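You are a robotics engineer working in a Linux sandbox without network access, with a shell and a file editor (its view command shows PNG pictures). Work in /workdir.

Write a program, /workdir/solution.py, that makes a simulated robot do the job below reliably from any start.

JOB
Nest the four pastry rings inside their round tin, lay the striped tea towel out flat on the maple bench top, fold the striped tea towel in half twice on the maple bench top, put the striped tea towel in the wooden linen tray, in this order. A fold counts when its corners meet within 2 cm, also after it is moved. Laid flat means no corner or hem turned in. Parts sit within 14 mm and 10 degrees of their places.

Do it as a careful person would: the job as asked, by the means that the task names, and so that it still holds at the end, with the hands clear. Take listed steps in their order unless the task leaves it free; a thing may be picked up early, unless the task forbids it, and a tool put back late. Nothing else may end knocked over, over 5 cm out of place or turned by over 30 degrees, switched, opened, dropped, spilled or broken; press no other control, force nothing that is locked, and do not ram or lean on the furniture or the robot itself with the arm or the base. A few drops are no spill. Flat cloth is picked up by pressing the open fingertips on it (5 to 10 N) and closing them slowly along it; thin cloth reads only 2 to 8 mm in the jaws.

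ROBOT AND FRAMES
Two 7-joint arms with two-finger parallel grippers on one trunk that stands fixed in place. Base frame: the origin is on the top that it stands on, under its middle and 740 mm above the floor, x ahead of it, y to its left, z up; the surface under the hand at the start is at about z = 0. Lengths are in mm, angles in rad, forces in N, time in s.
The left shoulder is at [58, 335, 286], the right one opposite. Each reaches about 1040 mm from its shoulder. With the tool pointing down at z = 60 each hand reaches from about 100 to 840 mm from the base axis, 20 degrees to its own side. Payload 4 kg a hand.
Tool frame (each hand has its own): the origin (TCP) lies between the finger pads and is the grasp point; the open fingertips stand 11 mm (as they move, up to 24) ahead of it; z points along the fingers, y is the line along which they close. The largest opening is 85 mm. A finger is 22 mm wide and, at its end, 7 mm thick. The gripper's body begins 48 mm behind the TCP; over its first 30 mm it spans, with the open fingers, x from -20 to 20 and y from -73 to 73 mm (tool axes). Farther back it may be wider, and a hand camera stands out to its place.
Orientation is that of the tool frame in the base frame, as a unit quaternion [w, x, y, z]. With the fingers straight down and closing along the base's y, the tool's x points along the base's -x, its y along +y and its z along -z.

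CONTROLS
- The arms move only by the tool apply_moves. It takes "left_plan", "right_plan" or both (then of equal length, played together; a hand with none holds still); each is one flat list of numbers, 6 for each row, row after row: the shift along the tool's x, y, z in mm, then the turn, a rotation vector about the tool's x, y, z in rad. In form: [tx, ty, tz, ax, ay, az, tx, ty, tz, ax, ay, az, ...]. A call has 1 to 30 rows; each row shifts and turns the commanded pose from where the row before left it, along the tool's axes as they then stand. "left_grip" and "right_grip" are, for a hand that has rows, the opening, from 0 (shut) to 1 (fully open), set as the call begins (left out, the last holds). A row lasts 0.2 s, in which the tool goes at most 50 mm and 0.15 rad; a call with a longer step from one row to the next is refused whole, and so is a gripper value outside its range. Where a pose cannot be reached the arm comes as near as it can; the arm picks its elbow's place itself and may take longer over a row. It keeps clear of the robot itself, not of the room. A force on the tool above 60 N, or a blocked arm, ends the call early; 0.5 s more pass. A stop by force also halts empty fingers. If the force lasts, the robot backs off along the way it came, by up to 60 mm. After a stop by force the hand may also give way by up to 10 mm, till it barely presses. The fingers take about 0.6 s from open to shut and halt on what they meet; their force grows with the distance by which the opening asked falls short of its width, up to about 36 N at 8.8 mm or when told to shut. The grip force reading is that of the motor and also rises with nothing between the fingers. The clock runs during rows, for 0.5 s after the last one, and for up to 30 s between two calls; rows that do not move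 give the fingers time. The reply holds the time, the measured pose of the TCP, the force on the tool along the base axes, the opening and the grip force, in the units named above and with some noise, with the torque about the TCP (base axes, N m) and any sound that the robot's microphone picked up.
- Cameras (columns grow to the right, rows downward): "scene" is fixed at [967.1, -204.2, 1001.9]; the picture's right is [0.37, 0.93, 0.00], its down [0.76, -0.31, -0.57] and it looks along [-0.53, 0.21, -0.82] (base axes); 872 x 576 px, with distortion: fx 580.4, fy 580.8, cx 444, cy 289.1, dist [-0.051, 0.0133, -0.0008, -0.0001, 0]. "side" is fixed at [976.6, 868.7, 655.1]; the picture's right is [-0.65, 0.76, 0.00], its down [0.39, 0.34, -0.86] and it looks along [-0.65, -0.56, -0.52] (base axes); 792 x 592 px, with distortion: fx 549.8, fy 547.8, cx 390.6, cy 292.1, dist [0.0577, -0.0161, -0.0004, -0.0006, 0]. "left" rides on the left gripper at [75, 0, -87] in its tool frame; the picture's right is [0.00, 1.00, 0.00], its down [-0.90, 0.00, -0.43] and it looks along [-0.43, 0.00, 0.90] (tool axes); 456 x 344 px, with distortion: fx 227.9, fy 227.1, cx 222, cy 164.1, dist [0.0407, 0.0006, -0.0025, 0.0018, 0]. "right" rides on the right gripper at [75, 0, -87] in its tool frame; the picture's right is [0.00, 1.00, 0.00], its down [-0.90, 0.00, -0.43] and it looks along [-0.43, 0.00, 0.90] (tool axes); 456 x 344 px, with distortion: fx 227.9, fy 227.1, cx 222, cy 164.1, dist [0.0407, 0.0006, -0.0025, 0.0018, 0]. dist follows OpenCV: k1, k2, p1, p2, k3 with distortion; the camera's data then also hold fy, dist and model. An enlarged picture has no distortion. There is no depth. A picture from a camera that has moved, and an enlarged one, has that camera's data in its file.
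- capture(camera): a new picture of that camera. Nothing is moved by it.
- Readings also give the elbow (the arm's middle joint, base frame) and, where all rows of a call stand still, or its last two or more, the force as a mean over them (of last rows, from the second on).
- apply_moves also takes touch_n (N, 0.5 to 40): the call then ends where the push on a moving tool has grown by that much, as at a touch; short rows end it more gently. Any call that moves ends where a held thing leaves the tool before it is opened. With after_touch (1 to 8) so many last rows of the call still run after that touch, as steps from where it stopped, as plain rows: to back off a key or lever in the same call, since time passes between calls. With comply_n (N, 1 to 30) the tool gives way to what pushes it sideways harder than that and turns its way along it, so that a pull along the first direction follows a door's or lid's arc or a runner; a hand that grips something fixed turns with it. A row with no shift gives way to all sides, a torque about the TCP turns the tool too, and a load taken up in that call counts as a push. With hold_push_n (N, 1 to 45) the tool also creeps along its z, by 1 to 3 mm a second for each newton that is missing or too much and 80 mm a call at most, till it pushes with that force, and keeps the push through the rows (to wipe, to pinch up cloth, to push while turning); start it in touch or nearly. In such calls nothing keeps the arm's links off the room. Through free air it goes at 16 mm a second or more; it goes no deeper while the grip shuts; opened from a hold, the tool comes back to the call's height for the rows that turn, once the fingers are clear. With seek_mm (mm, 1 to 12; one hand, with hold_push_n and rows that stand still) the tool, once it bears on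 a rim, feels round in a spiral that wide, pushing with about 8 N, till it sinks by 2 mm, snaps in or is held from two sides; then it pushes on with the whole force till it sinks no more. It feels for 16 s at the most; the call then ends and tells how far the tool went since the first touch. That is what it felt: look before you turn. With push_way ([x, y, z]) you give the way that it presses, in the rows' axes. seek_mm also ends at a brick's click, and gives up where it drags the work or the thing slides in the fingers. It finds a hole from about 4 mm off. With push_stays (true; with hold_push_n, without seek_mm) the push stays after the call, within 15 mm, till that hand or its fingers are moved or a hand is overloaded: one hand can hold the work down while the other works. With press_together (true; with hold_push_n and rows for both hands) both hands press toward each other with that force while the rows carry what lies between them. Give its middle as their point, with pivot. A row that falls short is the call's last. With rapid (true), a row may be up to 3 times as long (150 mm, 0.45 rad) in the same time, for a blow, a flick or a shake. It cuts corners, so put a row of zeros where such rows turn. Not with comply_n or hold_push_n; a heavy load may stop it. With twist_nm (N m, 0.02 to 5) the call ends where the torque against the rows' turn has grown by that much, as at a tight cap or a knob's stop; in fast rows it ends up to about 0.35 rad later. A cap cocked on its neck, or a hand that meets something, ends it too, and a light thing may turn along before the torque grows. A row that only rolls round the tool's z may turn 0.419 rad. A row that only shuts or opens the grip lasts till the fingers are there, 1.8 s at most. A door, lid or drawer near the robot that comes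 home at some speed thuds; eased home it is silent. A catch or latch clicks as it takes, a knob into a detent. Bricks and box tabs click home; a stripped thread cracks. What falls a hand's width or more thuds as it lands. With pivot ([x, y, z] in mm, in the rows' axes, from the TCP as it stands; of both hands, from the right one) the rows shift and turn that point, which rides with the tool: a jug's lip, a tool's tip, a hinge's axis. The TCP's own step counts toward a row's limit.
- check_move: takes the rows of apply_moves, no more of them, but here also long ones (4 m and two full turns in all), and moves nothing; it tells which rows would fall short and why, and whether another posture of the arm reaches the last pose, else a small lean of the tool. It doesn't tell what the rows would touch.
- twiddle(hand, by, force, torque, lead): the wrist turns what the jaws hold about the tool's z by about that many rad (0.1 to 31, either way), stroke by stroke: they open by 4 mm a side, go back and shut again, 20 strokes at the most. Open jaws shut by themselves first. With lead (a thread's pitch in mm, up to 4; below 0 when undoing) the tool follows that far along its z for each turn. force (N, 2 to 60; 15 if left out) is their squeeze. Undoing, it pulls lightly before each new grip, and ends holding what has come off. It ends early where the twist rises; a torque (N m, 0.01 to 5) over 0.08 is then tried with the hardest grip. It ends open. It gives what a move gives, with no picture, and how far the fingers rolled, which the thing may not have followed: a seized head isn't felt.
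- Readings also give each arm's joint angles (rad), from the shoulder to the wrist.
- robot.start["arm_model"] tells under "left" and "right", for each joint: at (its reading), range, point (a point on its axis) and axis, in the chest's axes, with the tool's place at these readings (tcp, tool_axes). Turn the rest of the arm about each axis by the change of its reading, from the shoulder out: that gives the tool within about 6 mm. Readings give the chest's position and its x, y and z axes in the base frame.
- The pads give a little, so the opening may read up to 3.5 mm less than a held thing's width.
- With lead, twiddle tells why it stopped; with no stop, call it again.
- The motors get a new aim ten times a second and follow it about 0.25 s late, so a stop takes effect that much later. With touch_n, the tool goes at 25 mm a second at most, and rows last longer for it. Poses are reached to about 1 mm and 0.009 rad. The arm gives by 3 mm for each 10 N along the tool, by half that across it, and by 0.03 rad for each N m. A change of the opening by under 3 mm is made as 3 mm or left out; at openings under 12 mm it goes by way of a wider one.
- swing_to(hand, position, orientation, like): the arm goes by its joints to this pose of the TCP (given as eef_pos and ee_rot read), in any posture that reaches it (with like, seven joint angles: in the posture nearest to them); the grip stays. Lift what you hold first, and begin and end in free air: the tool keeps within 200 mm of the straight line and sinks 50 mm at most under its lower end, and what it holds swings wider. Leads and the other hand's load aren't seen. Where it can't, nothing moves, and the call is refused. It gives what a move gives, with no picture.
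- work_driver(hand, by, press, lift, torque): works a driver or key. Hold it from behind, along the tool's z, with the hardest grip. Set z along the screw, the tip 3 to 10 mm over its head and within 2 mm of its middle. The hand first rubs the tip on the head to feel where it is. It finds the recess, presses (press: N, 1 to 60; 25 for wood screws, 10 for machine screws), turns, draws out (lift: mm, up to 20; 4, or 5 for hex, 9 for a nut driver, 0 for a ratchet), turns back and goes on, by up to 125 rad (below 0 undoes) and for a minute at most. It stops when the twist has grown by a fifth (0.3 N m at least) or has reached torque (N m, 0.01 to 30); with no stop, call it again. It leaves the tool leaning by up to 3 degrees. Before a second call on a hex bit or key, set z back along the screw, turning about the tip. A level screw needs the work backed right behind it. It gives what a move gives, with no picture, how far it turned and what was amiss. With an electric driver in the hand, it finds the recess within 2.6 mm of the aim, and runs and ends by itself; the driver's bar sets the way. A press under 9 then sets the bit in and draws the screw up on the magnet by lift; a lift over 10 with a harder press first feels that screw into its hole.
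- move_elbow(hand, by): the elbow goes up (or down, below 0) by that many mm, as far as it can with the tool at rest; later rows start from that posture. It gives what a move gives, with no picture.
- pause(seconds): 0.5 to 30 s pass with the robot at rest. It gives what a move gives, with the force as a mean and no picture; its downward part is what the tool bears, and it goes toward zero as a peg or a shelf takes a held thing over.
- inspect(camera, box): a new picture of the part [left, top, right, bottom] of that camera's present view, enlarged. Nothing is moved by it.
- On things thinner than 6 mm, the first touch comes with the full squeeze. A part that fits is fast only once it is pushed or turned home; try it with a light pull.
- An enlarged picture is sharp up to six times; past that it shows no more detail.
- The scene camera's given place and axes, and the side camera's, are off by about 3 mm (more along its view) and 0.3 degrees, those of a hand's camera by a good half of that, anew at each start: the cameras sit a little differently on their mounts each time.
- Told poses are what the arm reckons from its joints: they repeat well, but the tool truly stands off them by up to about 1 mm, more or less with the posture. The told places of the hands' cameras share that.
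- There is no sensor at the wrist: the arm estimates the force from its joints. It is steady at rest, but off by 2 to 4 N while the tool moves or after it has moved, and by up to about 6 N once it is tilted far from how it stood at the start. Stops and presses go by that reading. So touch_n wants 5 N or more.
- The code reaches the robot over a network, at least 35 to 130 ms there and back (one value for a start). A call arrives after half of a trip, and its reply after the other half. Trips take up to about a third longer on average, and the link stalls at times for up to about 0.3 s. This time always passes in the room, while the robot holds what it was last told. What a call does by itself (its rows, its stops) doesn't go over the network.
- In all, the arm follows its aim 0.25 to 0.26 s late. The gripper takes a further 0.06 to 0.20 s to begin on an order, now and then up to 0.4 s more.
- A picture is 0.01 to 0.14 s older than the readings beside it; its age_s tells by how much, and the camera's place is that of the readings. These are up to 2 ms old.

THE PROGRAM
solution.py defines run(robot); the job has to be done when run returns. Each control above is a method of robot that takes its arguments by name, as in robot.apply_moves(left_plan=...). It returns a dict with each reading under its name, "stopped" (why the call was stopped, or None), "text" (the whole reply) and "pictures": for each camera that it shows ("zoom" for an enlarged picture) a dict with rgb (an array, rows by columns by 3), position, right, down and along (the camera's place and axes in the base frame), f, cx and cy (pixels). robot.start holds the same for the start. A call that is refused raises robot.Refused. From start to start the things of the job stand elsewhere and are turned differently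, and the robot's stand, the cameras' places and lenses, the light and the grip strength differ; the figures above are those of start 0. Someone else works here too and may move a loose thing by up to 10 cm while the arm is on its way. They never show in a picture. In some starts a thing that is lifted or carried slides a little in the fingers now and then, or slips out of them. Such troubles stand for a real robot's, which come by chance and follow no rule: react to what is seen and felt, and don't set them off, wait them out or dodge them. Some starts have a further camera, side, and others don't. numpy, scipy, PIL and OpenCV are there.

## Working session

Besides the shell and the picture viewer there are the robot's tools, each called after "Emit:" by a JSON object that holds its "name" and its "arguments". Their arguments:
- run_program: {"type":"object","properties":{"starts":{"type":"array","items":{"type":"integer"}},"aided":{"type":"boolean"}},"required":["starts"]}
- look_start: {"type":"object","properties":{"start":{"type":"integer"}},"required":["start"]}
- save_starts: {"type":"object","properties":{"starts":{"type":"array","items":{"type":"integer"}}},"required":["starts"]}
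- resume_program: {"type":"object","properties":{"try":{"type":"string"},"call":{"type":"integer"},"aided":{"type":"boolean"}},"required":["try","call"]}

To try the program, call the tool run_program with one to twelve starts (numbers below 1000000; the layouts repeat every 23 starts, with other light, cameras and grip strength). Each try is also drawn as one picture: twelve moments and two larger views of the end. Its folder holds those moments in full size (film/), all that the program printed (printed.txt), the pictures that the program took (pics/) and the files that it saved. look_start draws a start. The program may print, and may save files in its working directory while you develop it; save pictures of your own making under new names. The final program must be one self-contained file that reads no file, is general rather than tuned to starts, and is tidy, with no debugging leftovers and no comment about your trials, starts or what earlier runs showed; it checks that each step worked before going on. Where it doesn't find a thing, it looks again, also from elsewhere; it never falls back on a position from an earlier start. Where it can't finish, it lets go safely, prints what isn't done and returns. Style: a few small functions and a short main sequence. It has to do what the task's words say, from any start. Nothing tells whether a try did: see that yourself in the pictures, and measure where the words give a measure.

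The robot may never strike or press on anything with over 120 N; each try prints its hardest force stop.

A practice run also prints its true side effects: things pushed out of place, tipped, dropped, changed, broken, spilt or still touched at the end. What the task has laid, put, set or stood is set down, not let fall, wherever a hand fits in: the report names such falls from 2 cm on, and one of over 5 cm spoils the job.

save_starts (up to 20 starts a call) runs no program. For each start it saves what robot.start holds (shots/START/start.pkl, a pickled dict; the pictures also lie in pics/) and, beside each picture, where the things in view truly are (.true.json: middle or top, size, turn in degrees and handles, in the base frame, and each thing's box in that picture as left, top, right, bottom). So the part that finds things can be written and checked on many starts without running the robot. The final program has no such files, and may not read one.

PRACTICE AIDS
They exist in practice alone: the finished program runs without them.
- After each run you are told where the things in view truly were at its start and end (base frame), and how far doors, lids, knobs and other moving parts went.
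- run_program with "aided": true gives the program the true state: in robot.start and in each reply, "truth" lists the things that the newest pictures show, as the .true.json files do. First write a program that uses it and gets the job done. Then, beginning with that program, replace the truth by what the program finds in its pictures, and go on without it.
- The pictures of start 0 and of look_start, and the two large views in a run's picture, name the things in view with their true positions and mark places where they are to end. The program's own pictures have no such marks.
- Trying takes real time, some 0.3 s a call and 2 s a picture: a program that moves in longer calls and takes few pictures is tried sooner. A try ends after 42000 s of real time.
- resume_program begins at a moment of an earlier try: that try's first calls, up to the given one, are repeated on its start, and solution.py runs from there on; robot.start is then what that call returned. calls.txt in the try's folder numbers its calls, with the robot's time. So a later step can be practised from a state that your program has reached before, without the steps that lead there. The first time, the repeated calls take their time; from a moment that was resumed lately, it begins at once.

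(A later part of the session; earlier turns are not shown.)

View /workdir/runs/053_start112/exp.png

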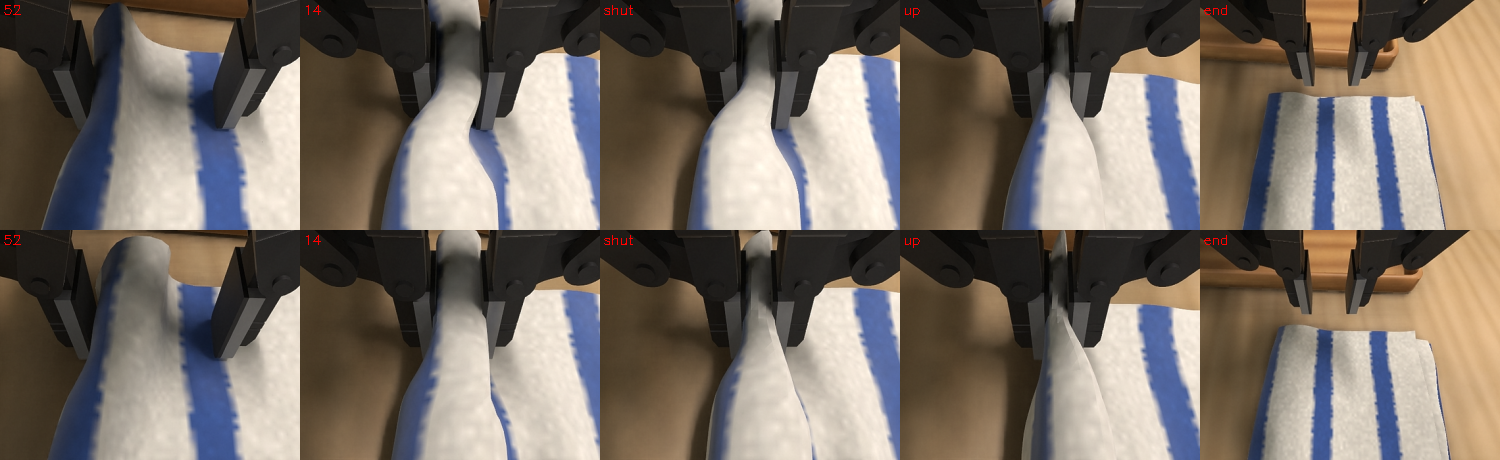

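```bash
cd /workdir; ls; wc -l src/*; cat src/50_towel.py
```

```text
__pycache__
dev
mk.sh
pics
runs
shots
solution.py
src
start0
v
  113 src/10_head.py
  100 src/20_vision.py
  209 src/25_finders.py
   78 src/27_cloth.py
  294 src/30_robot.py
  288 src/40_rings.py
  104 src/45_tray.py
  421 src/50_towel.py
   20 src/80_main.py
   63 src/90_debug.py
 1690 total
# ---------------------------------------------------------------- handling cloth

Pinch = namedtuple("Pinch", "opening force thinnest thickest")  # with the openings that tell of a good hold

CORNER_PINCHES = (Pinch(56, 8, 1.75, 7), Pinch(62, 10, 1.4, 7))
SHEET_PINCH, HEMS_PINCH, CREASE_PINCH = Pinch(42, 8, 1.4, 7), Pinch(44, 10, 3.2, 6.5), Pinch(80, 8, 4, 11)
CORNER_INSET = 42


def level_lean(hand, at, yaw):
    """The lean that the arm needs at a place on the bench, taken so that both fingertips stay level."""
    out = at - SHOULDERS[hand][:2]
    share = heading(yaw) @ unit(out)
    return heading(yaw) * least_lean(norm(out), 0) / np.copysign(max(abs(share), 0.5), share)


def press(bot, spots, opening, force, lean=(0, 0), **options):
    """Set the open fingertips on the cloth and press; spots give each hand's place and yaw."""
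    bot.follow({hand: [fingertips(hand, at, 80, yaw, opening),
                       fingertips(hand, at, 15, yaw, opening, level_lean(hand, at, yaw) + lean)]
                for hand, (at, yaw) in spots.items()}, grips=dict.fromkeys(spots, opening))
    bot.grip(dict.fromkeys(spots, opening), 7, hold_push_n=force, **options)


def slant_for(drop, opening):
    """The lean that puts one fingertip so much lower than the other."""
    return drop / (opening + 7)


def work_fingers(bot, stills, first, last, force, drop=0):
    """Close or open the fingers slowly along the cloth.

    Each hand's `still` points to a finger that stays put; the other one keeps lower than that by `drop`."""
    openings = np.linspace(first, last, 1 + max(5, int(np.ceil(abs(first - last) / 9.5))))
    for before, after in zip(openings, openings[1:]):
        ways = {}
        for hand, still in stills.items():
            pose, more = bot.pose(hand), slant_for(drop, after) - slant_for(drop, before)
            axes = turned(-more * at_height(across(still), 0)) @ pose.axes
            tips = tips_of(pose, before) + at_height(still, 0) * (before - after) / 2
            ways[hand] = [Pose(tips - tip_length(before) * axes[:, 2], axes)]
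        bot.send(bot.route(ways, 48), dict.fromkeys(stills, after), hold_push_n=force)


def shut_and_lift(bot, hands, kind):
    """Gives the hands without a good hold."""
    bot.grip(dict.fromkeys(hands, 0))
    for _ in range(2):
        jammed = [hand for hand in hands if bot.opening(hand) > kind.thickest]
        if jammed:
            bot.shift(dict.fromkeys(jammed, 2 * UP), grips={hand: bot.opening(hand) + 5 for hand in jammed})
            bot.grip(dict.fromkeys(jammed, 0))
    bot.shift(dict.fromkeys(hands, 18 * UP))
    return [hand for hand in hands if not bot.has_cloth(hand) or bot.opening(hand) < kind.thinnest]


def gather(bot, hands, kind):
    """Push up a ridge between the pressing fingers and take it; gives the hands without a good hold."""
    work_fingers(bot, dict.fromkeys(hands, (0, 0)), kind.opening, max(kind.thickest, 9), kind.force)
    bot.shift(dict.fromkeys(hands, 5 * UP))
    return shut_and_lift(bot, hands, kind)


def pinch(bot, spots, kind):
    press(bot, spots, kind.opening, kind.force)
    return gather(bot, list(spots), kind)


def pinch_corners(bot, corners, inset=CORNER_INSET):
    """Take corners, each given with its direction into the cloth; the fingers close along that."""
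    for deeper, kind in zip((0, 12), CORNER_PINCHES):
        empty = pinch(bot, {hand: (tip + (inset + deeper) * inward, bearing(inward) - SIDE[hand] * np.pi / 2)
                            for hand, (tip, inward) in corners.items()}, kind)
        corners = {hand: corners[hand] for hand in empty}
        if not corners:
            return
    raise Trouble("the fingers did not get hold of a corner of the towel")


def carry(bot, hold, way, step=48, rest=0, lean=None):
    """Move hands as one through places, heights and turns; the hold gives each hand's offset and yaw."""
    bot.follow({hand: [fingertips(hand, at + rotated(offset, turn), z, yaw + turn, 0, lean) for at, z, turn in way]
                for hand, (offset, yaw) in hold.items()}, step, rest=rest)
    if not all(map(bot.has_cloth, hold)):
        raise Trouble("the towel slipped out of the fingers")


def release(bot, hands, opening=40):
    bot.grip(dict.fromkeys(hands, opening))
    bot.shift(dict.fromkeys(hands, 70 * UP), 25)


def abreast(span, splay=0.0):
    """The hold of hands side by side, turned so that the cloth leads off forward (splay above 0) or backward."""
    return {hand: (np.array([0, SIDE[hand] * span / 2]), -np.pi + SIDE[hand] * splay) for hand in HANDS}


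def spots_of(hold, at, turn=0.0):
    return {hand: (at + rotated(offset, turn), yaw + turn) for hand, (offset, yaw) in hold.items()}


def stretch(bot, at, z, splay, least, most):
    """Draw the hands apart until the cloth between them is taut; gives their span."""
    def span():
        return norm(tips_of(bot.pose("left")) - tips_of(bot.pose("right")))

    carry(bot, abreast(min(span() - 10, least), splay), [(at, z, 0)])
    stopped = bot.shift({hand: [0, SIDE[hand] * (most - span()) / 2, 0] for hand in HANDS}, 3.5, touch_n=6)
    if stopped and "as much as was asked" not in stopped:
        raise Trouble(stopped)
    return span() - 6


def slide_cloth(bot, span, start, goal, widen):
    """Press on cloth with both hands and slide it from one place and turn to another, smoothing it sideways."""
    press(bot, spots_of(abreast(span), *start), 40, 8)
    bot.send(bot.route({hand: [fingertips(hand, at, tips_of(bot.pose(hand), 40)[2], yaw, 40, level_lean(hand, at, yaw))]
                        for hand, (at, yaw) in spots_of(abreast(span + widen), *goal).items()}, 8), hold_push_n=8)
    bot.shift(dict.fromkeys(HANDS, 8 * UP))
    release(bot, HANDS, 50)


def see_towel(bot, hand, at, distance=480, size=(400, 640), z=2, others=None):
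    """The towel from above; the view widens and moves on if it isn't there."""
    others = [other for other in HANDS if other != hand] if others is None else others
    for aside in (0, 150, -150):
        cloth = find_cloth(look_down(bot, hand, np.add(at, (0, aside)), distance, size, others), z)
        if cloth:
            return cloth
        distance, size = 520, (500, 800)
    raise Trouble("the towel is nowhere to be seen")


def set_cloth_down(bot, y):
    """Lower what the hands still hold onto the free stretch of the bench, and let go of it."""
    for _ in range(2):
        tips = {hand: tips_of(bot.pose(hand)) for hand in HANDS if bot.has_cloth(hand)}
        if tips:
            with suppress(Trouble):
                bot.park([hand for hand in HANDS if hand not in tips])
            middle = np.mean(list(tips.values()), 0)
            hold = {hand: (0.95 * (tips[hand] - middle)[:2], lean_and_yaw(hand, bot.pose(hand))[1]) for hand in tips}
            with suppress(Trouble):
                carry(bot, hold, [(middle[:2], max(middle[2], 240), 0), ((340, y), 240, 0), ((470, y), 25, 0)], 35)
                release(bot, hold)
    for hand in filter(bot.has_cloth, HANDS):
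        with suppress(Trouble):
            bot.feel(hand, (25 - tips_of(bot.pose(hand))[2]) * UP, 5)
        release(bot, [hand])
    with suppress(Trouble):
        bot.park(HANDS)


# ---------------------------------------------------------------- spreading the towel

FLAT_X = BENCH_FRONT - 16 - TOWEL_SHORT / 2  # the middle of the flat towel


def trail(bot, holder, y):
    """Let the towel hang from one hand and draw it across the bench; gives its tail, which is always a corner."""
    hold, side = {holder: (np.zeros(2), -np.pi)}, SIDE[holder]
    end = np.array([400, y + 215 * side])
    for lower in (0, 130, 230):
        way = [((x, y + aside * side), z - lower, 0)
               for x, aside, z in ((420, -185, 555), (410, -30, 420), (400, 120, 310), (400, 215, 290))]
        carry(bot, hold, [((430, y + 30 * side), 330, 0), way[0]], rest=3)
        carry(bot, hold, way[1:], rest=1)
        cloth = find_cloth(look_down(bot, OTHER[holder], (410, y - 110 * side), 300, (260, 300)), 2)
        if cloth and norm(cloth.outline - end).max() > 200:
            tip, inward = cloth_tip(cloth, norm(cloth.outline - end))
            return tip, unit(inward + unit(end - tip))
        bot.park([OTHER[holder]])
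    raise Trouble("the towel hangs in a bundle")


def take_diagonal(bot, y):
    """Pass the towel from hand to hand by its tail until the hands hold opposite corners; gives their span."""
    holder = next(filter(bot.has_cloth, HANDS))
    try:
        for _ in range(8):
            if bot.has_cloth(OTHER[holder]):
                release(bot, [OTHER[holder]])
            bot.park([OTHER[holder]])
            pinch_corners(bot, {OTHER[holder]: trail(bot, holder, y)}, CORNER_INSET - 4)
            span = stretch(bot, (360, y - 10), 320, 0, 380, 490)
            if span > 360:
                return span
            holder = OTHER[holder]
        raise Trouble("the towel stays tangled")
    except Trouble:
        set_cloth_down(bot, y)
        raise


def take_long_hem(bot, span, y):
    """Lay the towel down as two flaps behind its diagonal, and move one hand on to the upper flap's corner."""
    hold = abreast(span - 14)
    carry(bot, hold, [((260, y - 10), 315, 0)], rest=4)
    carry(bot, hold, [((x, y - 10), z, 0) for x, z in ((290, 240), (430, 120), (530, 50))], 35)
    overlap = np.array([450, y - 10])
    flaps = find_cloth(bot.look("scene", at_height(rect_outline(Rect(overlap, 0, (300, 400))), 10)), 10)
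    hand = "left" if flaps and np.prod(stripe_direction(flaps, overlap, 55)) < 0 else "right"
    carry(bot, {hand: hold[hand]}, [((530, y - 10 - 20 * SIDE[hand]), 25, 0)])
    release(bot, [hand])
    cloth = see_towel(bot, hand, (370, y - 10 + 60 * SIDE[hand]), 400, (340, 400), others=())
    pinch_corners(bot, {hand: cloth_tip(cloth, cloth.outline @ unit([-1, 0.35 * SIDE[hand]]))})


def lay_inward(bot, y):
    """Draw the towel in over the bench's edge, which smooths its far part, and set the held corners down."""
    hold = abreast(stretch(bot, (420, y), 330, np.pi / 4, 350, 430), np.pi / 4)
    carry(bot, hold, [((620, y), 320, 0)], rest=2)
    carry(bot, hold, [((x, y), z, 0) for x, z in ((610, 180), (450, 60), (315, 40), (325, 9))], 35)
    bot.grip(dict.fromkeys(HANDS, 0), 4, hold_push_n=8)
    work_fingers(bot, {hand: heading(-SIDE[hand] * np.pi / 4) for hand in HANDS}, 4, 62, 8)
    bot.shift(dict.fromkeys(HANDS, 70 * UP))


def corner_of(sheet, k):
    corner = sheet.corners[k]
    return corner, unit(unit(sheet.hems[k] - corner) + unit(sheet.hems[k - 1] - corner))


def lay_outward(bot, y):
    """Draw the towel outward until the held corners hang free beyond the bench's edge."""
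    hold = abreast(stretch(bot, (420, y), 330, -np.pi / 4, 350, 430), -np.pi / 4)
    carry(bot, hold, [((220, y), 335, 0)], rest=3)
    carry(bot, hold, [((x, y), z, 0) for x, z in ((330, 275), (440, 160), (550, 50), (BENCH_FRONT + 25, 8))], 35)
    release(bot, HANDS)


def draw_into_place(bot, sheet, y):
    near, turn = sheet.corners[1:3].mean(0), bearing(sheet.corners[1] - sheet.corners[2]) - np.pi / 2
    slide_cloth(bot, 320, (near + 32 * heading(turn), turn), (np.array([FLAT_X - TOWEL_SHORT / 2 + 32, y]), 0), 8)


def smooth_corner(bot, sheet, k):
    """Stroke a pleat out of a corner by opening the fingers over it."""
    hand, (corner, inward), missing = HANDS[k // 2], corner_of(sheet, k), min(sheet.missing[k], 22)
    press(bot, {hand: (corner + (missing + 33) * inward, easy_yaw(hand, corner, bearing(inward) + np.pi / 2))}, 36, 7)
    work_fingers(bot, {hand: inward}, 36, 52 + missing, 7)
    bot.shift({hand: 60 * UP})


def lies_open(cloth, sheet):
    """Whether the towel lies as one sheet, with its length across the bench."""
    return (cloth_area(cloth) > 0.58 * TOWEL_LONG * TOWEL_SHORT and side_lengths(sheet)[1::2].min() > 390
            and abs(stripe_direction(cloth, sheet.hems.mean(0), 100)[1]) > 0.9)


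def lies_square(sheet, size, slack):
    return max(*sheet.missing, *np.abs(side_lengths(sheet) - np.tile(size, 2))) < slack


def spread_towel(bot, y):
    """Gives the towel once it lies flat in its place."""
    draws, relays, strokes = 2, 1, 1
    while bot.has_time():
        if any(map(bot.has_cloth, HANDS)):
            take_long_hem(bot, take_diagonal(bot, y), y)
            lay_inward(bot, y)
            draws, relays, strokes = 2, 3, 0
        cloth = see_towel(bot, "left", (FLAT_X, y))
        sheet = fit_sheet(cloth)
        is_open, is_flat = lies_open(cloth, sheet), lies_square(sheet, (TOWEL_SHORT, TOWEL_LONG), 10)
        overhangs = np.any((sheet.corners[[0, 3], 0] > BENCH_FRONT - 3) & (side_lengths(sheet)[::2] < TOWEL_SHORT - 6))
        if is_open and draws and (overhangs or is_flat and norm(sheet.hems.mean(0) - (FLAT_X, y)) > 30):
            draw_into_place(bot, sheet, y)
            draws -= 1
        elif is_open and is_flat:
            return sheet
        elif is_open and strokes and sheet.missing.max() > 8:
            smooth_corner(bot, sheet, np.argmax(sheet.missing))
            strokes -= 1
        elif is_open and relays and sheet.missing[[0, 3]].max() < 18:
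            pinch_corners(bot, {"left": corner_of(sheet, 0), "right": corner_of(sheet, 3)})
            (lay_outward if relays % 2 else lay_inward)(bot, y)
            draws, relays, strokes = 2, relays - 1, 1
        else:
            pinch_corners(bot, {"left": free_corner(cloth, y)})
    raise Trouble("the towel would not lie flat")


# ---------------------------------------------------------------- folding the towel

DOUBLED_SIZE, FOLDED_SIZE = (TOWEL_SHORT + 3, TOWEL_LONG / 2), (TOWEL_SHORT / 2 + 2, TOWEL_LONG / 2 + 3)
FIRST_FOLD_BIAS = np.array([[0, -0.6], [0, 0.6]])  # the upper layer tends to come out toward the robot
TENT_SLOPE, HEMS_STILL, HEMS_DROP = 0.35, 1, 0.8
MIDDLE_LINE_INSETS = (10, 11)


def hold_along(a, b, insets):
    """The middle between the left hand near a and the right one near b, and their hold on a ridge that joins them."""
    a, b, yaw = a + insets[0] * unit(b - a), b + insets[1] * unit(a - b), bearing(a - b) - np.pi
    return (a + b) / 2, {"left": ((a - b) / 2, yaw), "right": ((b - a) / 2, yaw)}


def lay_doubled(bot, hold, length, ridge, way, turn, slant=0):
    """Lower cloth that hangs from a ridge, drawing it along until the ridge is at its place, and let go.

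    Fingers that slant back along the cloth bend it less, so that its layers end level with each other."""
    start, low = ridge - way * (length + 35), 9 + 18 * slant
    lean = -slant * way if slant else None
    carry(bot, hold, [(start, length + 20, turn)], 35, 4, lean)
    carry(bot, hold, [(start + 10 * way, length, turn), (ridge - 25 * way, max(22, low + 5), turn), (ridge, low, turn)],
          25, 0, lean)
    bot.grip(dict.fromkeys(hold, 24))
    bot.follow({hand: [fingertips(hand, ridge + rotated(offset, turn) + 55 * np.sin(slant) * way, z, yaw + turn, 24, lean)
                       for z, lean in ((low + 55 * np.cos(slant), -0.75 * slant * way if slant else None), (120, None))]
                for hand, (offset, yaw) in hold.items()}, 25)


def fold_across(bot, sheet, y):
    """Lift the towel by the line between its long hems' middles and lay it down doubled."""
    middle, length = np.array([FLAT_X, y]), TOWEL_LONG / 2
    far, near = sheet.hems[[3, 1]] + FIRST_FOLD_BIAS
    at, hold = hold_along(far, near, (18, 18))
    if pinch(bot, spots_of(hold, at), SHEET_PINCH):
        raise Trouble("the fingers did not get hold of the towel's middle")
    carry(bot, hold, [(at, 0.7 * length, 0)], 30)
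    lay_doubled(bot, hold, length, middle + (0, length / 2 - 10), heading(np.pi / 2), -bearing(far - near))
    sheet = fit_sheet(see_towel(bot, "left", middle, 480, (400, 340), 5))
    if not lies_square(sheet, DOUBLED_SIZE, 12):
        raise Trouble("the corners of the first fold do not meet")
    return sheet


def take_middle_line(bot, spots):
    """Pin the open hems and raise the first crease, so that both layers arch up between the fingers that pin them."""
    (crease, yaw), (hems, _) = spots["left"], spots["right"]
    if all(pinch(bot, {"left": spots["left"]}, kind) for kind in (SHEET_PINCH, CORNER_PINCHES[0])):
        raise Trouble("the fingers did not get hold of the first crease")
    opening, force, still = HEMS_PINCH.opening, HEMS_PINCH.force, HEMS_STILL * across(unit(crease - hems))
    press(bot, {"right": spots["right"]}, opening, force, slant_for(HEMS_DROP, opening) * still, push_stays=True)
    bot.move("left", *[fingertips("left", hems + (crease - hems) * np.cos(slope), norm(crease - hems) * np.sin(slope), yaw)
                       for slope in (TENT_SLOPE / 2, TENT_SLOPE)], step=20)
    work_fingers(bot, {"right": still}, opening, 9, force)
    if shut_and_lift(bot, ["right"], HEMS_PINCH):
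        raise Trouble("the fingers did not get hold of both open hems")


def fold_along(bot, sheet, y):
    """Lift the doubled towel by the line from its crease to its open hems and lay it down doubled again."""
    middle, length, way = np.array([290, y + 10]), TOWEL_SHORT / 2, heading(-0.17)
    crease, hem = sheet.hems[[0, 2]]
    at, hold = hold_along(crease, hem, MIDDLE_LINE_INSETS)
    take_middle_line(bot, spots_of(hold, at))
    carry(bot, hold, [(at, length + 20, 0)], 20)
    lay_doubled(bot, hold, length, middle + way * (length / 2 - 10), way, bearing(across(way)) - bearing(crease - hem),
                slant=1.05)
    sheet = fit_sheet(see_towel(bot, "left", middle, 350, (280, 360), 7))
    if not lies_square(sheet, FOLDED_SIZE, 12):
        raise Trouble("the corners of the second fold do not meet")
    return sheet


# ---------------------------------------------------------------- the towel into the tray

FOLDED_HANG = 113  # how far the folded towel hangs from its pushed-up crease


def take_crease(bot, sheet):
    """Push the folded edge up against a finger that rests on the towel, so that no layer slides, and take it."""
    at, hold = hold_along(sheet.corners[0], sheet.corners[3], (26, 26))
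    inward = across(unit(sheet.corners[0] - sheet.corners[3]))
    opening, force, drop = CREASE_PINCH.opening, CREASE_PINCH.force, 4
    press(bot, spots_of(hold, at + (opening / 2 - 8) * inward), opening, force, slant_for(drop, opening) * inward)
    work_fingers(bot, dict.fromkeys(HANDS, inward), opening, 14, force, drop)
    bot.shift(dict.fromkeys(HANDS, at_height(4 * inward, 0)), grips=dict.fromkeys(HANDS, 0))
    if shut_and_lift(bot, HANDS, CREASE_PINCH):
        raise Trouble("the fingers did not get hold of the folded towel")
    return at + (opening - 15) * inward, hold, inward


def move_folded(bot, sheet, tray):
    """Draw the towel by its crease over the bench and the tray's left wall, so that its layers never hang loose."""
    at, hold, inward = take_crease(bot, sheet)
    way = -rect_axes(tray)[1]
    turn, rim = bearing(way) - bearing(-inward), tray.at - way * (TRAY_SIZE[1] - TRAY_WALL) / 2
    bend, start = crossing((at, inward), (rim, way)), rim - 55 * way
    carry(bot, hold, [((1 - t) ** 2 * at + 2 * t * (1 - t) * bend + t ** 2 * start, 20, turn * t)
                      for t in np.linspace(0.2, 1, 5)], 20)
    carry(bot, hold, [(rim + ahead * way, z, turn) for ahead, z in ((-25, 46), (25, 46), (60, 34), (110, 24))]
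          + [(tray.at + (FOLDED_HANG - 9 - TOWEL_SHORT / 4) * way, TRAY_FLOOR + 9, turn)], 20)
    release(bot, hold)


def lay_in_tray(bot, sheet, tray):
    move_folded(bot, sheet, tray)
    for _ in range(4):
        bot.park(["left"])
        tray = measure_tray(bot)
        sheet = fit_sheet(see_towel(bot, "right", tray.at, 400, (340, 340), TRAY_FLOOR + 7))
        middle, turn = sheet.hems.mean(0), bearing(sheet.hems[3] - sheet.hems[1]) - np.pi / 2
        direction = tray.angle - np.pi / 2
        if not lies_square(sheet, FOLDED_SIZE[::-1], 30):
            pinch(bot, {"right": (middle, turn - np.pi / 2)}, SHEET_PINCH)
            raise Trouble("the towel did not stay folded in the tray")
        if norm(middle - tray.at) < 8 and abs(turn - direction) < 0.09:
            return
        lead = np.copysign(35, (tray.at - middle) @ heading(direction))
        slide_cloth(bot, 156, (middle + lead * heading(turn), turn), (tray.at + lead * heading(direction), direction), 0)
    raise Trouble("the towel would not lie in the middle of the tray")


def put_towel_away(bot, bench):
    for tries_left in reversed(range(12)):
        try:
            if not bench.has_room:
                set_cloth_down(bot, bench.folding_y)
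                bench.make_room()
            sheet = spread_towel(bot, bench.middle)
            sheet = fold_across(bot, sheet, bench.folding_y)
            sheet = fold_along(bot, sheet, bench.folding_y)
            return lay_in_tray(bot, sheet, bench.bring_tray())
        except Trouble as trouble:
            if not (tries_left and bot.has_time()):
                set_cloth_down(bot, bench.folding_y)
                raise
            print("Beginning again with the towel:", trouble)
```

```bash
cd /workdir; cat src/10_head.py src/30_robot.py src/80_main.py src/45_tray.py
```

```text
"""Nest four pastry rings in their tin, then spread a tea towel, fold it twice and lay it in the tray.

Lengths are in mm and angles in rad, in the robot's base frame.
"""
from collections import namedtuple
from contextlib import suppress
from itertools import product, repeat, takewhile

import cv2
import numpy as np
from scipy import ndimage
from scipy.optimize import least_squares, minimize
from scipy.spatial.transform import Rotation

RINGS = {"red": 30, "yellow": 40, "green": 50, "blue": 60}  # diameters, in the order of nesting
RING_HEIGHT = 28
RIM_INSET = 1.6  # from a ring's outside to the middle of its fluted edge
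TIN_DIAMETER, TIN_HEIGHT, TIN_FLOOR = 72, 14, 2.5
BOARD_SIZE, BOARD_HEIGHT = (270, 190), 10
TRAY_SIZE, TRAY_HEIGHT, TRAY_FLOOR = (320, 260), 30, 6
TOWEL_LONG, TOWEL_SHORT = 470, 330
BENCH_FRONT = 577
HANDS = ("left", "right")
UP = np.array([0.0, 0.0, 1.0])

Pose = namedtuple("Pose", "at axes")
Round = namedtuple("Round", "at axis")  # a ring's middle, or the middle of the tin's rim
Rect = namedtuple("Rect", "at angle size")  # size[0] lies along the angle


class Trouble(Exception):
    """A step did not go as it should."""


# ---------------------------------------------------------------- geometry

def norm(v):
    return np.linalg.norm(v, axis=-1)


def unit(v):
    return np.asarray(v, float) / max(norm(v), 1e-9)


def heading(angle):
    return np.array([np.cos(angle), np.sin(angle)])


def bearing(v):
    return np.arctan2(v[1], v[0])


def across(v):
    return np.array([-v[1], v[0]])


def rotated(v, angle):
    return np.cos(angle) * np.asarray(v) + np.sin(angle) * across(v)


def at_height(xy, z):
    xy = np.asarray(xy, float)[..., :2]
    return np.concatenate([xy, np.full(xy.shape[:-1] + (1,), float(z))], -1)


def turned(vector):
    return Rotation.from_rotvec(vector).as_matrix()


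def turn_onto(a, b):
    """The smallest rotation that takes direction a to direction b."""
    normal = np.cross(a, b)
    return turned(unit(normal) * np.arctan2(norm(normal), a @ b))


def tilt(axis):
    return np.arccos(min(abs(axis[2]), 1.0))


def downward(yaw=0.0, pitch=0.0):
    """Tool axes with the fingers down; at yaw 0 they close along y, with the camera toward the robot."""
    return turned(UP * yaw) @ np.diag([-1.0, 1.0, -1.0]) @ turned([0, pitch, 0])


def circle(centre, axis, radius, count=60):
    angles = np.arange(count) * 2 * np.pi / count
    return centre + radius * at_height(heading(angles).T, 0) @ turn_onto(UP, axis).T


def ball(centre, radius):
    return np.concatenate([circle(centre, axis, radius, 16) for axis in np.eye(3)])


def rect_axes(rect):
    return np.array([heading(rect.angle), across(heading(rect.angle))])


def rect_corners(rect):
    signs = np.array([[1, 1], [-1, 1], [-1, -1], [1, -1]])
    return rect.at + (signs * rect.size / 2) @ rect_axes(rect)


def rect_outline(rect, count=30):
    corners = rect_corners(rect)
    return np.linspace(corners, np.roll(corners, -1, 0), count, endpoint=False).reshape(-1, 2)


def outside_by(rect, points):
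    """How far points lie outside a rectangle; below 0 inside it."""
    beyond = np.abs((np.asarray(points)[..., :2] - rect.at) @ rect_axes(rect).T) - np.array(rect.size) / 2
    return norm(np.maximum(beyond, 0)) + np.minimum(beyond.max(-1), 0)


# ---------------------------------------------------------------- the robot

SHOULDERS = {"left": np.array([60.0, 330.0, 286.0]), "right": np.array([60.0, -330.0, 286.0])}
CAMERA_IN_TOOL = np.array([75.0, 0.0, -87.0])
SIDE = {"left": 1, "right": -1}
OTHER = {"left": "right", "right": "left"}
PARKED = {"left": np.array([300.0, 640.0, 330.0]), "right": np.array([400.0, -440.0, 330.0])}
MAX_OPENING = 85
TRAVEL_HEIGHT = 120
PATIENCE = 1800  # seconds after which a step that went wrong is not begun again


def tip_length(opening):
    """How far the fingertips stand ahead of the TCP."""
    return np.sqrt(57 ** 2 - (opening / 2 - 5.5) ** 2) - 32.7


def hand_boxes(opening):
    """The hand as boxes in the tool frame, each with its low and high corner: four of the fingers, body, camera."""
    tip, gap = tip_length(opening), opening / 2
    finger = [([-11, gap, tip - 20], [11, gap + 9, tip]), ([-19, 0.6 * gap, -50], [19, gap + 31, tip - 27])]
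    mirrored = [([a[0], -b[1], a[2]], [b[0], -a[1], b[2]]) for a, b in finger]
    return np.array(finger + mirrored + [([-38, -45, -220], [38, 45, -65]), (CAMERA_IN_TOOL - 20, CAMERA_IN_TOOL + 20)])


def clearance(pose, opening, obstacles):
    """The least distance from the hand at this pose to any of these points."""
    local = ((obstacles - pose.at) @ pose.axes)[:, None]
    low, high = hand_boxes(opening).transpose(1, 0, 2)
    beyond = np.maximum(low - local, local - high)
    return (norm(np.maximum(beyond, 0)) + np.minimum(beyond.max(-1), 0)).min(initial=1e3)


def easy_yaw(hand, at, yaw=None, period=np.pi):
    """The yaw in the middle of the wrist's range at a place, or the equivalent of a yaw that is nearest to it."""
    middle = bearing(at[:2] - SHOULDERS[hand][:2]) - np.pi
    return middle if yaw is None else middle + (yaw - middle + period / 2) % period - period / 2


def leaning(lean, yaw):
    """Tool axes at a yaw, leant over by a level rotation vector."""
    return turned(lean) @ downward(yaw)


def least_lean(radius, z):
    """How far the fingers should point away from the shoulder here, so that the elbow stays ahead of it if it can."""
    upper, fore, hand = 421, 314, 336
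    costs = {}
    for lean in np.arange(-40, 60) / 50:
        wrist = np.array([radius - hand * np.sin(lean), z + hand * np.cos(lean) - SHOULDERS["left"][2]])
        span = norm(wrist)
        if 262 < span < 712:
            upper_rise = bearing(wrist) + np.arccos((span ** 2 + upper ** 2 - fore ** 2) / (2 * span * upper))
            fore_rise = bearing(wrist) - np.arccos((span ** 2 + fore ** 2 - upper ** 2) / (2 * span * fore))
            if fore_rise + np.pi / 2 - lean < 1.98:
                costs[lean] = abs(lean) + 5 * max(upper_rise - 1.48, 0)
    if not costs:
        raise Trouble("a place is out of reach")
    return min(costs, key=costs.get)


def fingertips(hand, at, z, yaw, opening=0, lean=None):
    """The pose that has the fingertips at this place; with no lean given, as upright as the arm allows."""
    out = np.asarray(at, float)[:2] - SHOULDERS[hand][:2]
    middle = easy_yaw(hand, np.asarray(at, float))
    yaw = middle + np.clip((yaw - middle + np.pi) % (2 * np.pi) - np.pi, -2.9, 2.9)
    lean = least_lean(norm(out), z) * unit(out) if lean is None else lean
    axes = leaning(-at_height(across(lean), 0), yaw)
    return Pose(at_height(at, z) - tip_length(opening) * axes[:, 2], axes)


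def parked(hand):
    return Pose(PARKED[hand], downward(easy_yaw(hand, PARKED[hand])))


def tips_of(pose, opening=0):
    return pose.at + tip_length(opening) * pose.axes[:, 2]


def lean_and_yaw(hand, pose):
    lean = turn_onto(-UP, pose.axes[:, 2])
    yaw = bearing(-(lean.T @ pose.axes)[:, 0])
    return Rotation.from_matrix(lean).as_rotvec(), easy_yaw(hand, pose.at, yaw, 2 * np.pi)


def between(hand, a, b, count):
    """Poses along the straight way from a to b, with the wrist turning the way that its range allows."""
    (lean_a, yaw_a), (lean_b, yaw_b) = lean_and_yaw(hand, a), lean_and_yaw(hand, b)
    return [Pose(a.at + (b.at - a.at) * t, leaning(lean_a + (lean_b - lean_a) * t, yaw_a + (yaw_b - yaw_a) * t))
            for t in np.arange(1, count + 1) / count]


def row_count(hand, a, b, step):
    (lean_a, yaw_a), (lean_b, yaw_b) = lean_and_yaw(hand, a), lean_and_yaw(hand, b)
    turn = norm(lean_b - lean_a) + abs(yaw_b - yaw_a)
    return int(np.ceil(max(norm(b.at - a.at) / step, turn / 0.145, 1e-3)))


def hands_apart(a, b):
    """The least distance between the two hands' axes, from the grippers' bodies up to the wrists."""
    one, other = (pose.at - np.linspace(50, 312, 10)[:, None] * pose.axes[:, 2] for pose in (a, b))
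    return norm(one[:, None] - other).min()


def as_rows(poses):
    return [float(value) for a, b in zip(poses, poses[1:])
            for value in (*a.axes.T @ (b.at - a.at), *Rotation.from_matrix(a.axes.T @ b.axes).as_rotvec())]


def shifted(pose, shift):
    return Pose(pose.at + shift, pose.axes)


def view_pose(target, distance, yaw):
    """The upright hand pose whose camera has the target in the middle of the view that the fingers leave free."""
    axes = downward(yaw)
    return Pose(target - axes @ (distance * unit([-0.19, 0, 1]) + CAMERA_IN_TOOL), axes)


def mount_error(picture, pose):
    """How far a hand camera sits from its told place, in the tool frame, by where it sees the open fingers' edges."""
    field = edge_distance(morph(tints(picture["rgb"], picture["wood"])[0] < -0.85, cv2.MORPH_OPEN, 2))
    edges = np.concatenate([np.linspace([7.5, 42.6, 11], [-4.5, 42.6, 11], 8),
                            np.linspace([-10.5, 42.6, 5], [-10.5, 42.6, -13], 8)])
    edges, error = np.concatenate([edges, edges * [1, -1, 1]]), np.zeros(3)
    for softness in (7, 1):
        fit = least_squares(lambda e: sample(field, project(picture, pose.at + (edges - e) @ pose.axes.T), 30),
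                            error, loss="cauchy", f_scale=softness)
        error = fit.x
    return error if np.mean(np.abs(fit.fun) < 1.5) > 0.8 else np.zeros(3)


class Bot:
    """The robot's controls in terms of poses in the base frame."""

    def __init__(self, robot):
        self.robot, self.readings, self.wood, self.mounts, self.asked = robot, robot.start, {}, {}, {}

    def pose(self, hand):
        w, x, y, z = self.readings[hand + "_ee_rot"]
        return Pose(np.array(self.readings[hand + "_eef_pos"], float), Rotation.from_quat([x, y, z, w]).as_matrix())

    def opening(self, hand):
        return self.readings[hand + "_grip_width"]

    def has_time(self):
        return self.readings["t"] < PATIENCE

    def holds(self, hand):
        return self.readings[hand + "_grasp_force"] > 5 and self.opening(hand) > 0.8

    def has_cloth(self, hand):
        return self.asked.get(hand) == 0 and 0.8 < self.opening(hand) < 20

    def send(self, paths, grips=None, **options):
        """Play lists of poses, one row from each to the next; gives the reason if that was stopped."""
        self.asked.update(grips or {})
        options.update({hand + "_grip": min(opening / MAX_OPENING, 1.0) for hand, opening in (grips or {}).items()})
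        for first in range(0, len(next(iter(paths.values()))) - 1, 30):
            plans = {hand + "_plan": as_rows(path[first:first + 31]) for hand, path in paths.items()}
            try:
                self.readings = self.robot.apply_moves(**plans, **options)
            except self.robot.Refused as refusal:
                raise Trouble(f"a move was refused: {refusal}") from refusal
            if self.readings["stopped"]:
                return self.readings["stopped"]
        return None

    def route(self, ways, step, rest=0):
        """Rows through lists of waypoints, which the hands pass at the same moments."""
        paths = {hand: [self.pose(hand)] for hand in ways}
        for goals in zip(*ways.values()):
            count = max(row_count(hand, paths[hand][-1], goal, step) for hand, goal in zip(ways, goals))
            for hand, goal in zip(ways, goals):
                paths[hand] += between(hand, paths[hand][-1], goal, count)
        return {hand: path + path[-1:] * rest for hand, path in paths.items()}

    def follow(self, ways, step=48, grips=None, rest=0):
        paths = self.route(ways, step, rest)
        gaps = [hands_apart(*poses) for poses in zip(*(paths.get(hand, repeat(self.pose(hand))) for hand in HANDS))]
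        if min(gaps) < min(125, gaps[0] - 5):
            raise Trouble("the hands would come too near each other")
        stopped = self.send(paths, grips)
        if stopped:
            raise Trouble(stopped)
        for hand, way in ways.items():
            if norm(self.pose(hand).at - way[-1].at) > 15:
                raise Trouble(f"the {hand} hand did not get to its goal")

    def move(self, hand, *way, step=48, grip=None, rest=0):
        self.follow({hand: way}, step, None if grip is None else {hand: grip}, rest)

    def feel(self, hand, shift, step):
        """Move slowly until the tool meets something; tells whether it did."""
        stopped = self.shift({hand: shift}, step, touch_n=6)
        if stopped and "as much as was asked" not in stopped:
            raise Trouble(stopped)
        return bool(stopped)

    def grip(self, grips, rows=1, **options):
        self.send({hand: [self.pose(hand)] * (rows + 1) for hand in grips}, grips, **options)

    def shift(self, shifts, step=48, **options):
        return self.send(self.route({hand: [shifted(self.pose(hand), shift)] for hand, shift in shifts.items()}, step),
                         **options)

    def rise(self, hands, z):
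        low = [hand for hand in hands if self.pose(hand).at[2] < z]
        if low:
            self.follow({hand: [Pose(at_height(self.pose(hand).at, z), self.pose(hand).axes)] for hand in low})

    def park(self, hands):
        """Raise the hands and take them to their own sides, out of the fixed camera's view of the work."""
        if hands:
            self.rise(hands, TRAVEL_HEIGHT)
            self.unwind(hands)
            self.follow({hand: [parked(hand)] for hand in hands}, grips=dict.fromkeys(hands, MAX_OPENING))

    def unwind(self, hands):
        """Swing arms whose upper joints have wound round against each other back into their usual posture."""
        for hand in hands:
            if abs(self.readings[hand + "_joint angles"][2]) > 1.3:
                self.rise([hand], 250)
                at, axes = parked(hand)
                x, y, z, w = Rotation.from_matrix(axes).as_quat().tolist()
                usual = [-SIDE[hand] * float(bearing(at - SHOULDERS[hand])), 0.2, 0, 1.5, 0, 1.4, 0]
                with suppress(self.robot.Refused):
                    self.readings = self.robot.swing_to(hand=hand, position=at.tolist(), orientation=[w, x, y, z],
                                                        like=usual)

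    def calibrate(self):
        """Have each hand's camera look at its own fingertips against the bare back of the bench."""
        places = {"left": np.array([280.0, 330.0, 220.0]), "right": np.array([240.0, -140.0, 200.0])}
        self.follow({hand: [Pose(at, downward(-np.pi))] for hand, at in places.items()},
                    grips={hand: MAX_OPENING for hand in HANDS}, rest=2)
        for hand in HANDS:
            pose = self.pose(hand)
            tips = pose.at + np.array(list(product((-25, 25), (-55, 55), [11]))) @ pose.axes.T
            self.mounts[hand] = mount_error(self.look(hand, tips), pose)
        self.park(HANDS)

    def look(self, camera, around=None):
        """A picture, enlarged to what holds these points, with the wood's colour and where no robot is in the way."""
        if around is None or camera not in self.wood:
            picture = self.annotate(self.robot.capture(camera=camera)["pictures"][camera], camera)
            if around is None:
                return picture
        pixels = project(self.camera_now(camera), around)
        size = self.robot.start["pictures"][camera]["rgb"].shape[1::-1]
        low, high = np.clip(pixels.min(0), 0, np.subtract(size, 30)), np.clip(pixels.max(0), 30, size)
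        box = [int(v) for v in (*low, *np.maximum(high, low + 30))]
        return self.annotate(self.robot.inspect(camera=camera, box=box)["pictures"]["zoom"], camera)

    def camera_now(self, camera):
        picture = dict(self.robot.start["pictures"][camera])
        if camera in HANDS:
            then, now = Bot(self.robot).pose(camera), self.pose(camera)
            turn = now.axes @ then.axes.T
            picture.update({axis: turn @ picture[axis] for axis in ("right", "down", "along")},
                           position=now.at + turn @ (picture["position"] - then.at))
        return picture

    def annotate(self, picture, camera):
        if camera in self.mounts:
            picture = dict(picture, position=picture["position"] + self.pose(camera).axes @ self.mounts[camera])
        picture = dict(picture, clear=(~self.own_body(picture, camera)).astype(np.float32))
        if camera not in self.wood:
            pixels = project(picture, np.array(list(product(range(120, 560, 6), range(-120, 400, 6), [0]))))
            columns, rows = pixels[sample(picture["clear"], pixels) > 0.99].astype(int).T
            rgb = picture["rgb"][rows, columns].astype(np.float32)
            warmth = rgb[:, 0] / (rgb[:, 2] + 1)
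            self.wood[camera] = np.median(rgb[warmth > 0.85 * np.percentile(warmth, 70)], 0)
        return dict(picture, wood=self.wood[camera])

    def own_body(self, picture, camera):
        """The pixels that the robot's hands and arms cover."""
        parts = []
        for hand in HANDS:
            pose, shoulder = self.pose(hand), SHOULDERS[hand]
            boxes = hand_boxes(self.opening(hand)) + np.array([[-1.5], [1.5]])
            parts += [pose.at + np.array(list(product(*box.T))) @ pose.axes.T
                      for box in (boxes[:4] if hand == camera else boxes)]
            joints = [at_height(shoulder, 0), shoulder, np.array(self.readings[hand + "_elbow"], float),
                      pose.at - 310 * pose.axes[:, 2], pose.at - 190 * pose.axes[:, 2]]
            for a, b in list(zip(joints, joints[1:]))[:1 if hand == camera else None]:
                parts.append(np.concatenate([circle(end, unit(b - a), 58, 12) for end in np.linspace(a, b, 8)]))
        parts.append(np.concatenate([circle(z * UP, UP, 60, 12) for z in (0, 120)]))
        covered = np.zeros(picture["rgb"].shape[:2], bool)
        for points in parts:
            ahead = (points - picture["position"]) @ picture["along"] > 0.55 * norm(points - picture["position"])
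            covered |= hull_mask(covered.shape, project(picture, points[ahead]))
        return covered


# ---------------------------------------------------------------- the job

def attempt(steps):
    """Take named steps in order; at the first that fails, print it and those after it as not done."""
    for number, step in enumerate(steps.values()):
        try:
            step()
        except Trouble as trouble:
            print(f"Not done, because {trouble}:", "; ".join(list(steps)[number:]))
            return


def run(robot):
    bot = Bot(robot)
    bench = Bench(bot)
    attempt({"get ready": bot.calibrate,
             "nest the rings in their tin": lambda: nest_rings(bot),
             "lay the towel flat, fold it twice and put it in the tray": lambda: put_towel_away(bot, bench)})
    attempt({"slide the tray back to its place": bench.restore})
    attempt({"take the hands clear": lambda: bot.park(HANDS)})


# ---------------------------------------------------------------- the tray

TRAY_WALL = 8
EASY_Y = 105  # where across the bench both hands work best together
ROOM = TOWEL_LONG / 2 + np.array([38, 22, 50])  # wanted from the flat towel's middle to the tray, board and tin


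def look_down(bot, hand, at, distance, size, others=()):
    """A picture of a stretch of the bench from above, with the other hands named taken out of the way."""
    tips = tips_of(view_pose(at_height(at, 0), distance, -np.pi))
    bot.rise([hand, *others], TRAVEL_HEIGHT)
    bot.unwind([hand, *others])
    ways = {other: [parked(other)] for other in others}
    bot.follow({**ways, hand: [fingertips(hand, tips, tips[2], -np.pi)]}, grips={hand: MAX_OPENING}, rest=1)
    return bot.look(hand, at_height(rect_outline(Rect(np.asarray(at, float)[:2], 0, size)), 10))


def measure_wooden(bot, hand, finder, places):
    """The tray or the board, by a hand's camera."""
    for place in places:
        found = finder([look_down(bot, hand, place, 520, (460, 560))])
        if found:
            return found
    raise Trouble("the tray or the board is nowhere to be seen")


def measure_tray(bot):
    tray = measure_wooden(bot, "right", find_tray, [(380, -290), (380, -150), (420, -420)])
    return tray._replace(angle=(tray.angle + np.pi / 2) % np.pi - np.pi / 2)


def slide_tray(bot, tray, shift):
    """Take the tray by the middle of its left wall and slide it over the bench."""
    wall = tray.at + rect_axes(tray)[1] * (TRAY_SIZE[1] - TRAY_WALL) / 2
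    nearest = norm(np.linspace(wall, wall + shift, 8) - SHOULDERS["right"][:2]).min()
    lean = 1.1 * least_lean(nearest, TRAY_HEIGHT) * rect_axes(tray)[0]
    bot.move("right", fingertips("right", wall, 90, tray.angle - np.pi, 30),
             fingertips("right", wall, TRAY_HEIGHT + 8, tray.angle - np.pi, 30, lean), grip=30)
    if bot.feel("right", -22 * UP, 5):
        raise Trouble("the fingers met the tray's rim")
    bot.grip({"right": 0})
    held = TRAY_WALL - 4 < bot.opening("right") < TRAY_WALL + 3
    if held:
        bot.shift({"right": at_height(shift, 0)}, 15)
    bot.grip({"right": 24})
    bot.rise(["right"], TRAVEL_HEIGHT)
    if not held:
        raise Trouble("the fingers did not get hold of the tray")


def side_toward_towel(rect, sign):
    outline = rect_outline(rect)
    return sign * np.max(sign * outline[outline[:, 0] > BENCH_FRONT - TOWEL_SHORT - 30, 1])


class Bench:
    """The free stretch of the bench beside the tray, and how far the tray was slid to widen it."""

    def __init__(self, bot):
        self.bot, self.slid, self.middle, self.has_room = bot, np.zeros(2), EASY_Y, False

    @property
    def folding_y(self):
        return np.clip(EASY_Y, self.middle - 95, self.middle + 95)

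    def move_tray(self, tray, shift):
        slide_tray(self.bot, tray, shift)
        moved = measure_tray(self.bot)
        self.slid = self.slid + (shift if norm(moved.at - tray.at - shift) > 25 else moved.at - tray.at)
        return moved

    def make_room(self):
        tin = survey_rings(self.bot, "red").tin
        board = measure_wooden(self.bot, "left", find_board, [(420, 440), (420, 300), (420, 560)])
        tray = measure_tray(self.bot)
        high = min(side_toward_towel(board, -1) - ROOM[1], tin[1] - TIN_DIAMETER / 2 - ROOM[2])
        lack = side_toward_towel(tray, 1) + ROOM[0] - high
        if lack > 8:
            tray = self.move_tray(tray, np.array([max(135 - rect_corners(tray)[:, 0].min(), 0), -lack]))
        self.middle, self.has_room = (side_toward_towel(tray, 1) + ROOM[0] + high) / 2, True

    def bring_tray(self):
        """Slide the tray beside the folded towel, where both hands can work in it."""
        tray, place, self.has_room = measure_tray(self.bot), np.array([395, self.folding_y - 310]), False
        for _ in range(3):
            if norm(place - tray.at) < 25:
                return tray
            try:
                tray = self.move_tray(tray, place - tray.at)
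            except Trouble:
                tray = measure_tray(self.bot)
        raise Trouble("the tray would not come within reach of both hands")

    def restore(self):
        for _ in range(3):
            if norm(self.slid) < 10:
                return
            with suppress(Trouble):
                self.move_tray(measure_tray(self.bot), -self.slid)
        raise Trouble("the tray is not back in its place")
```

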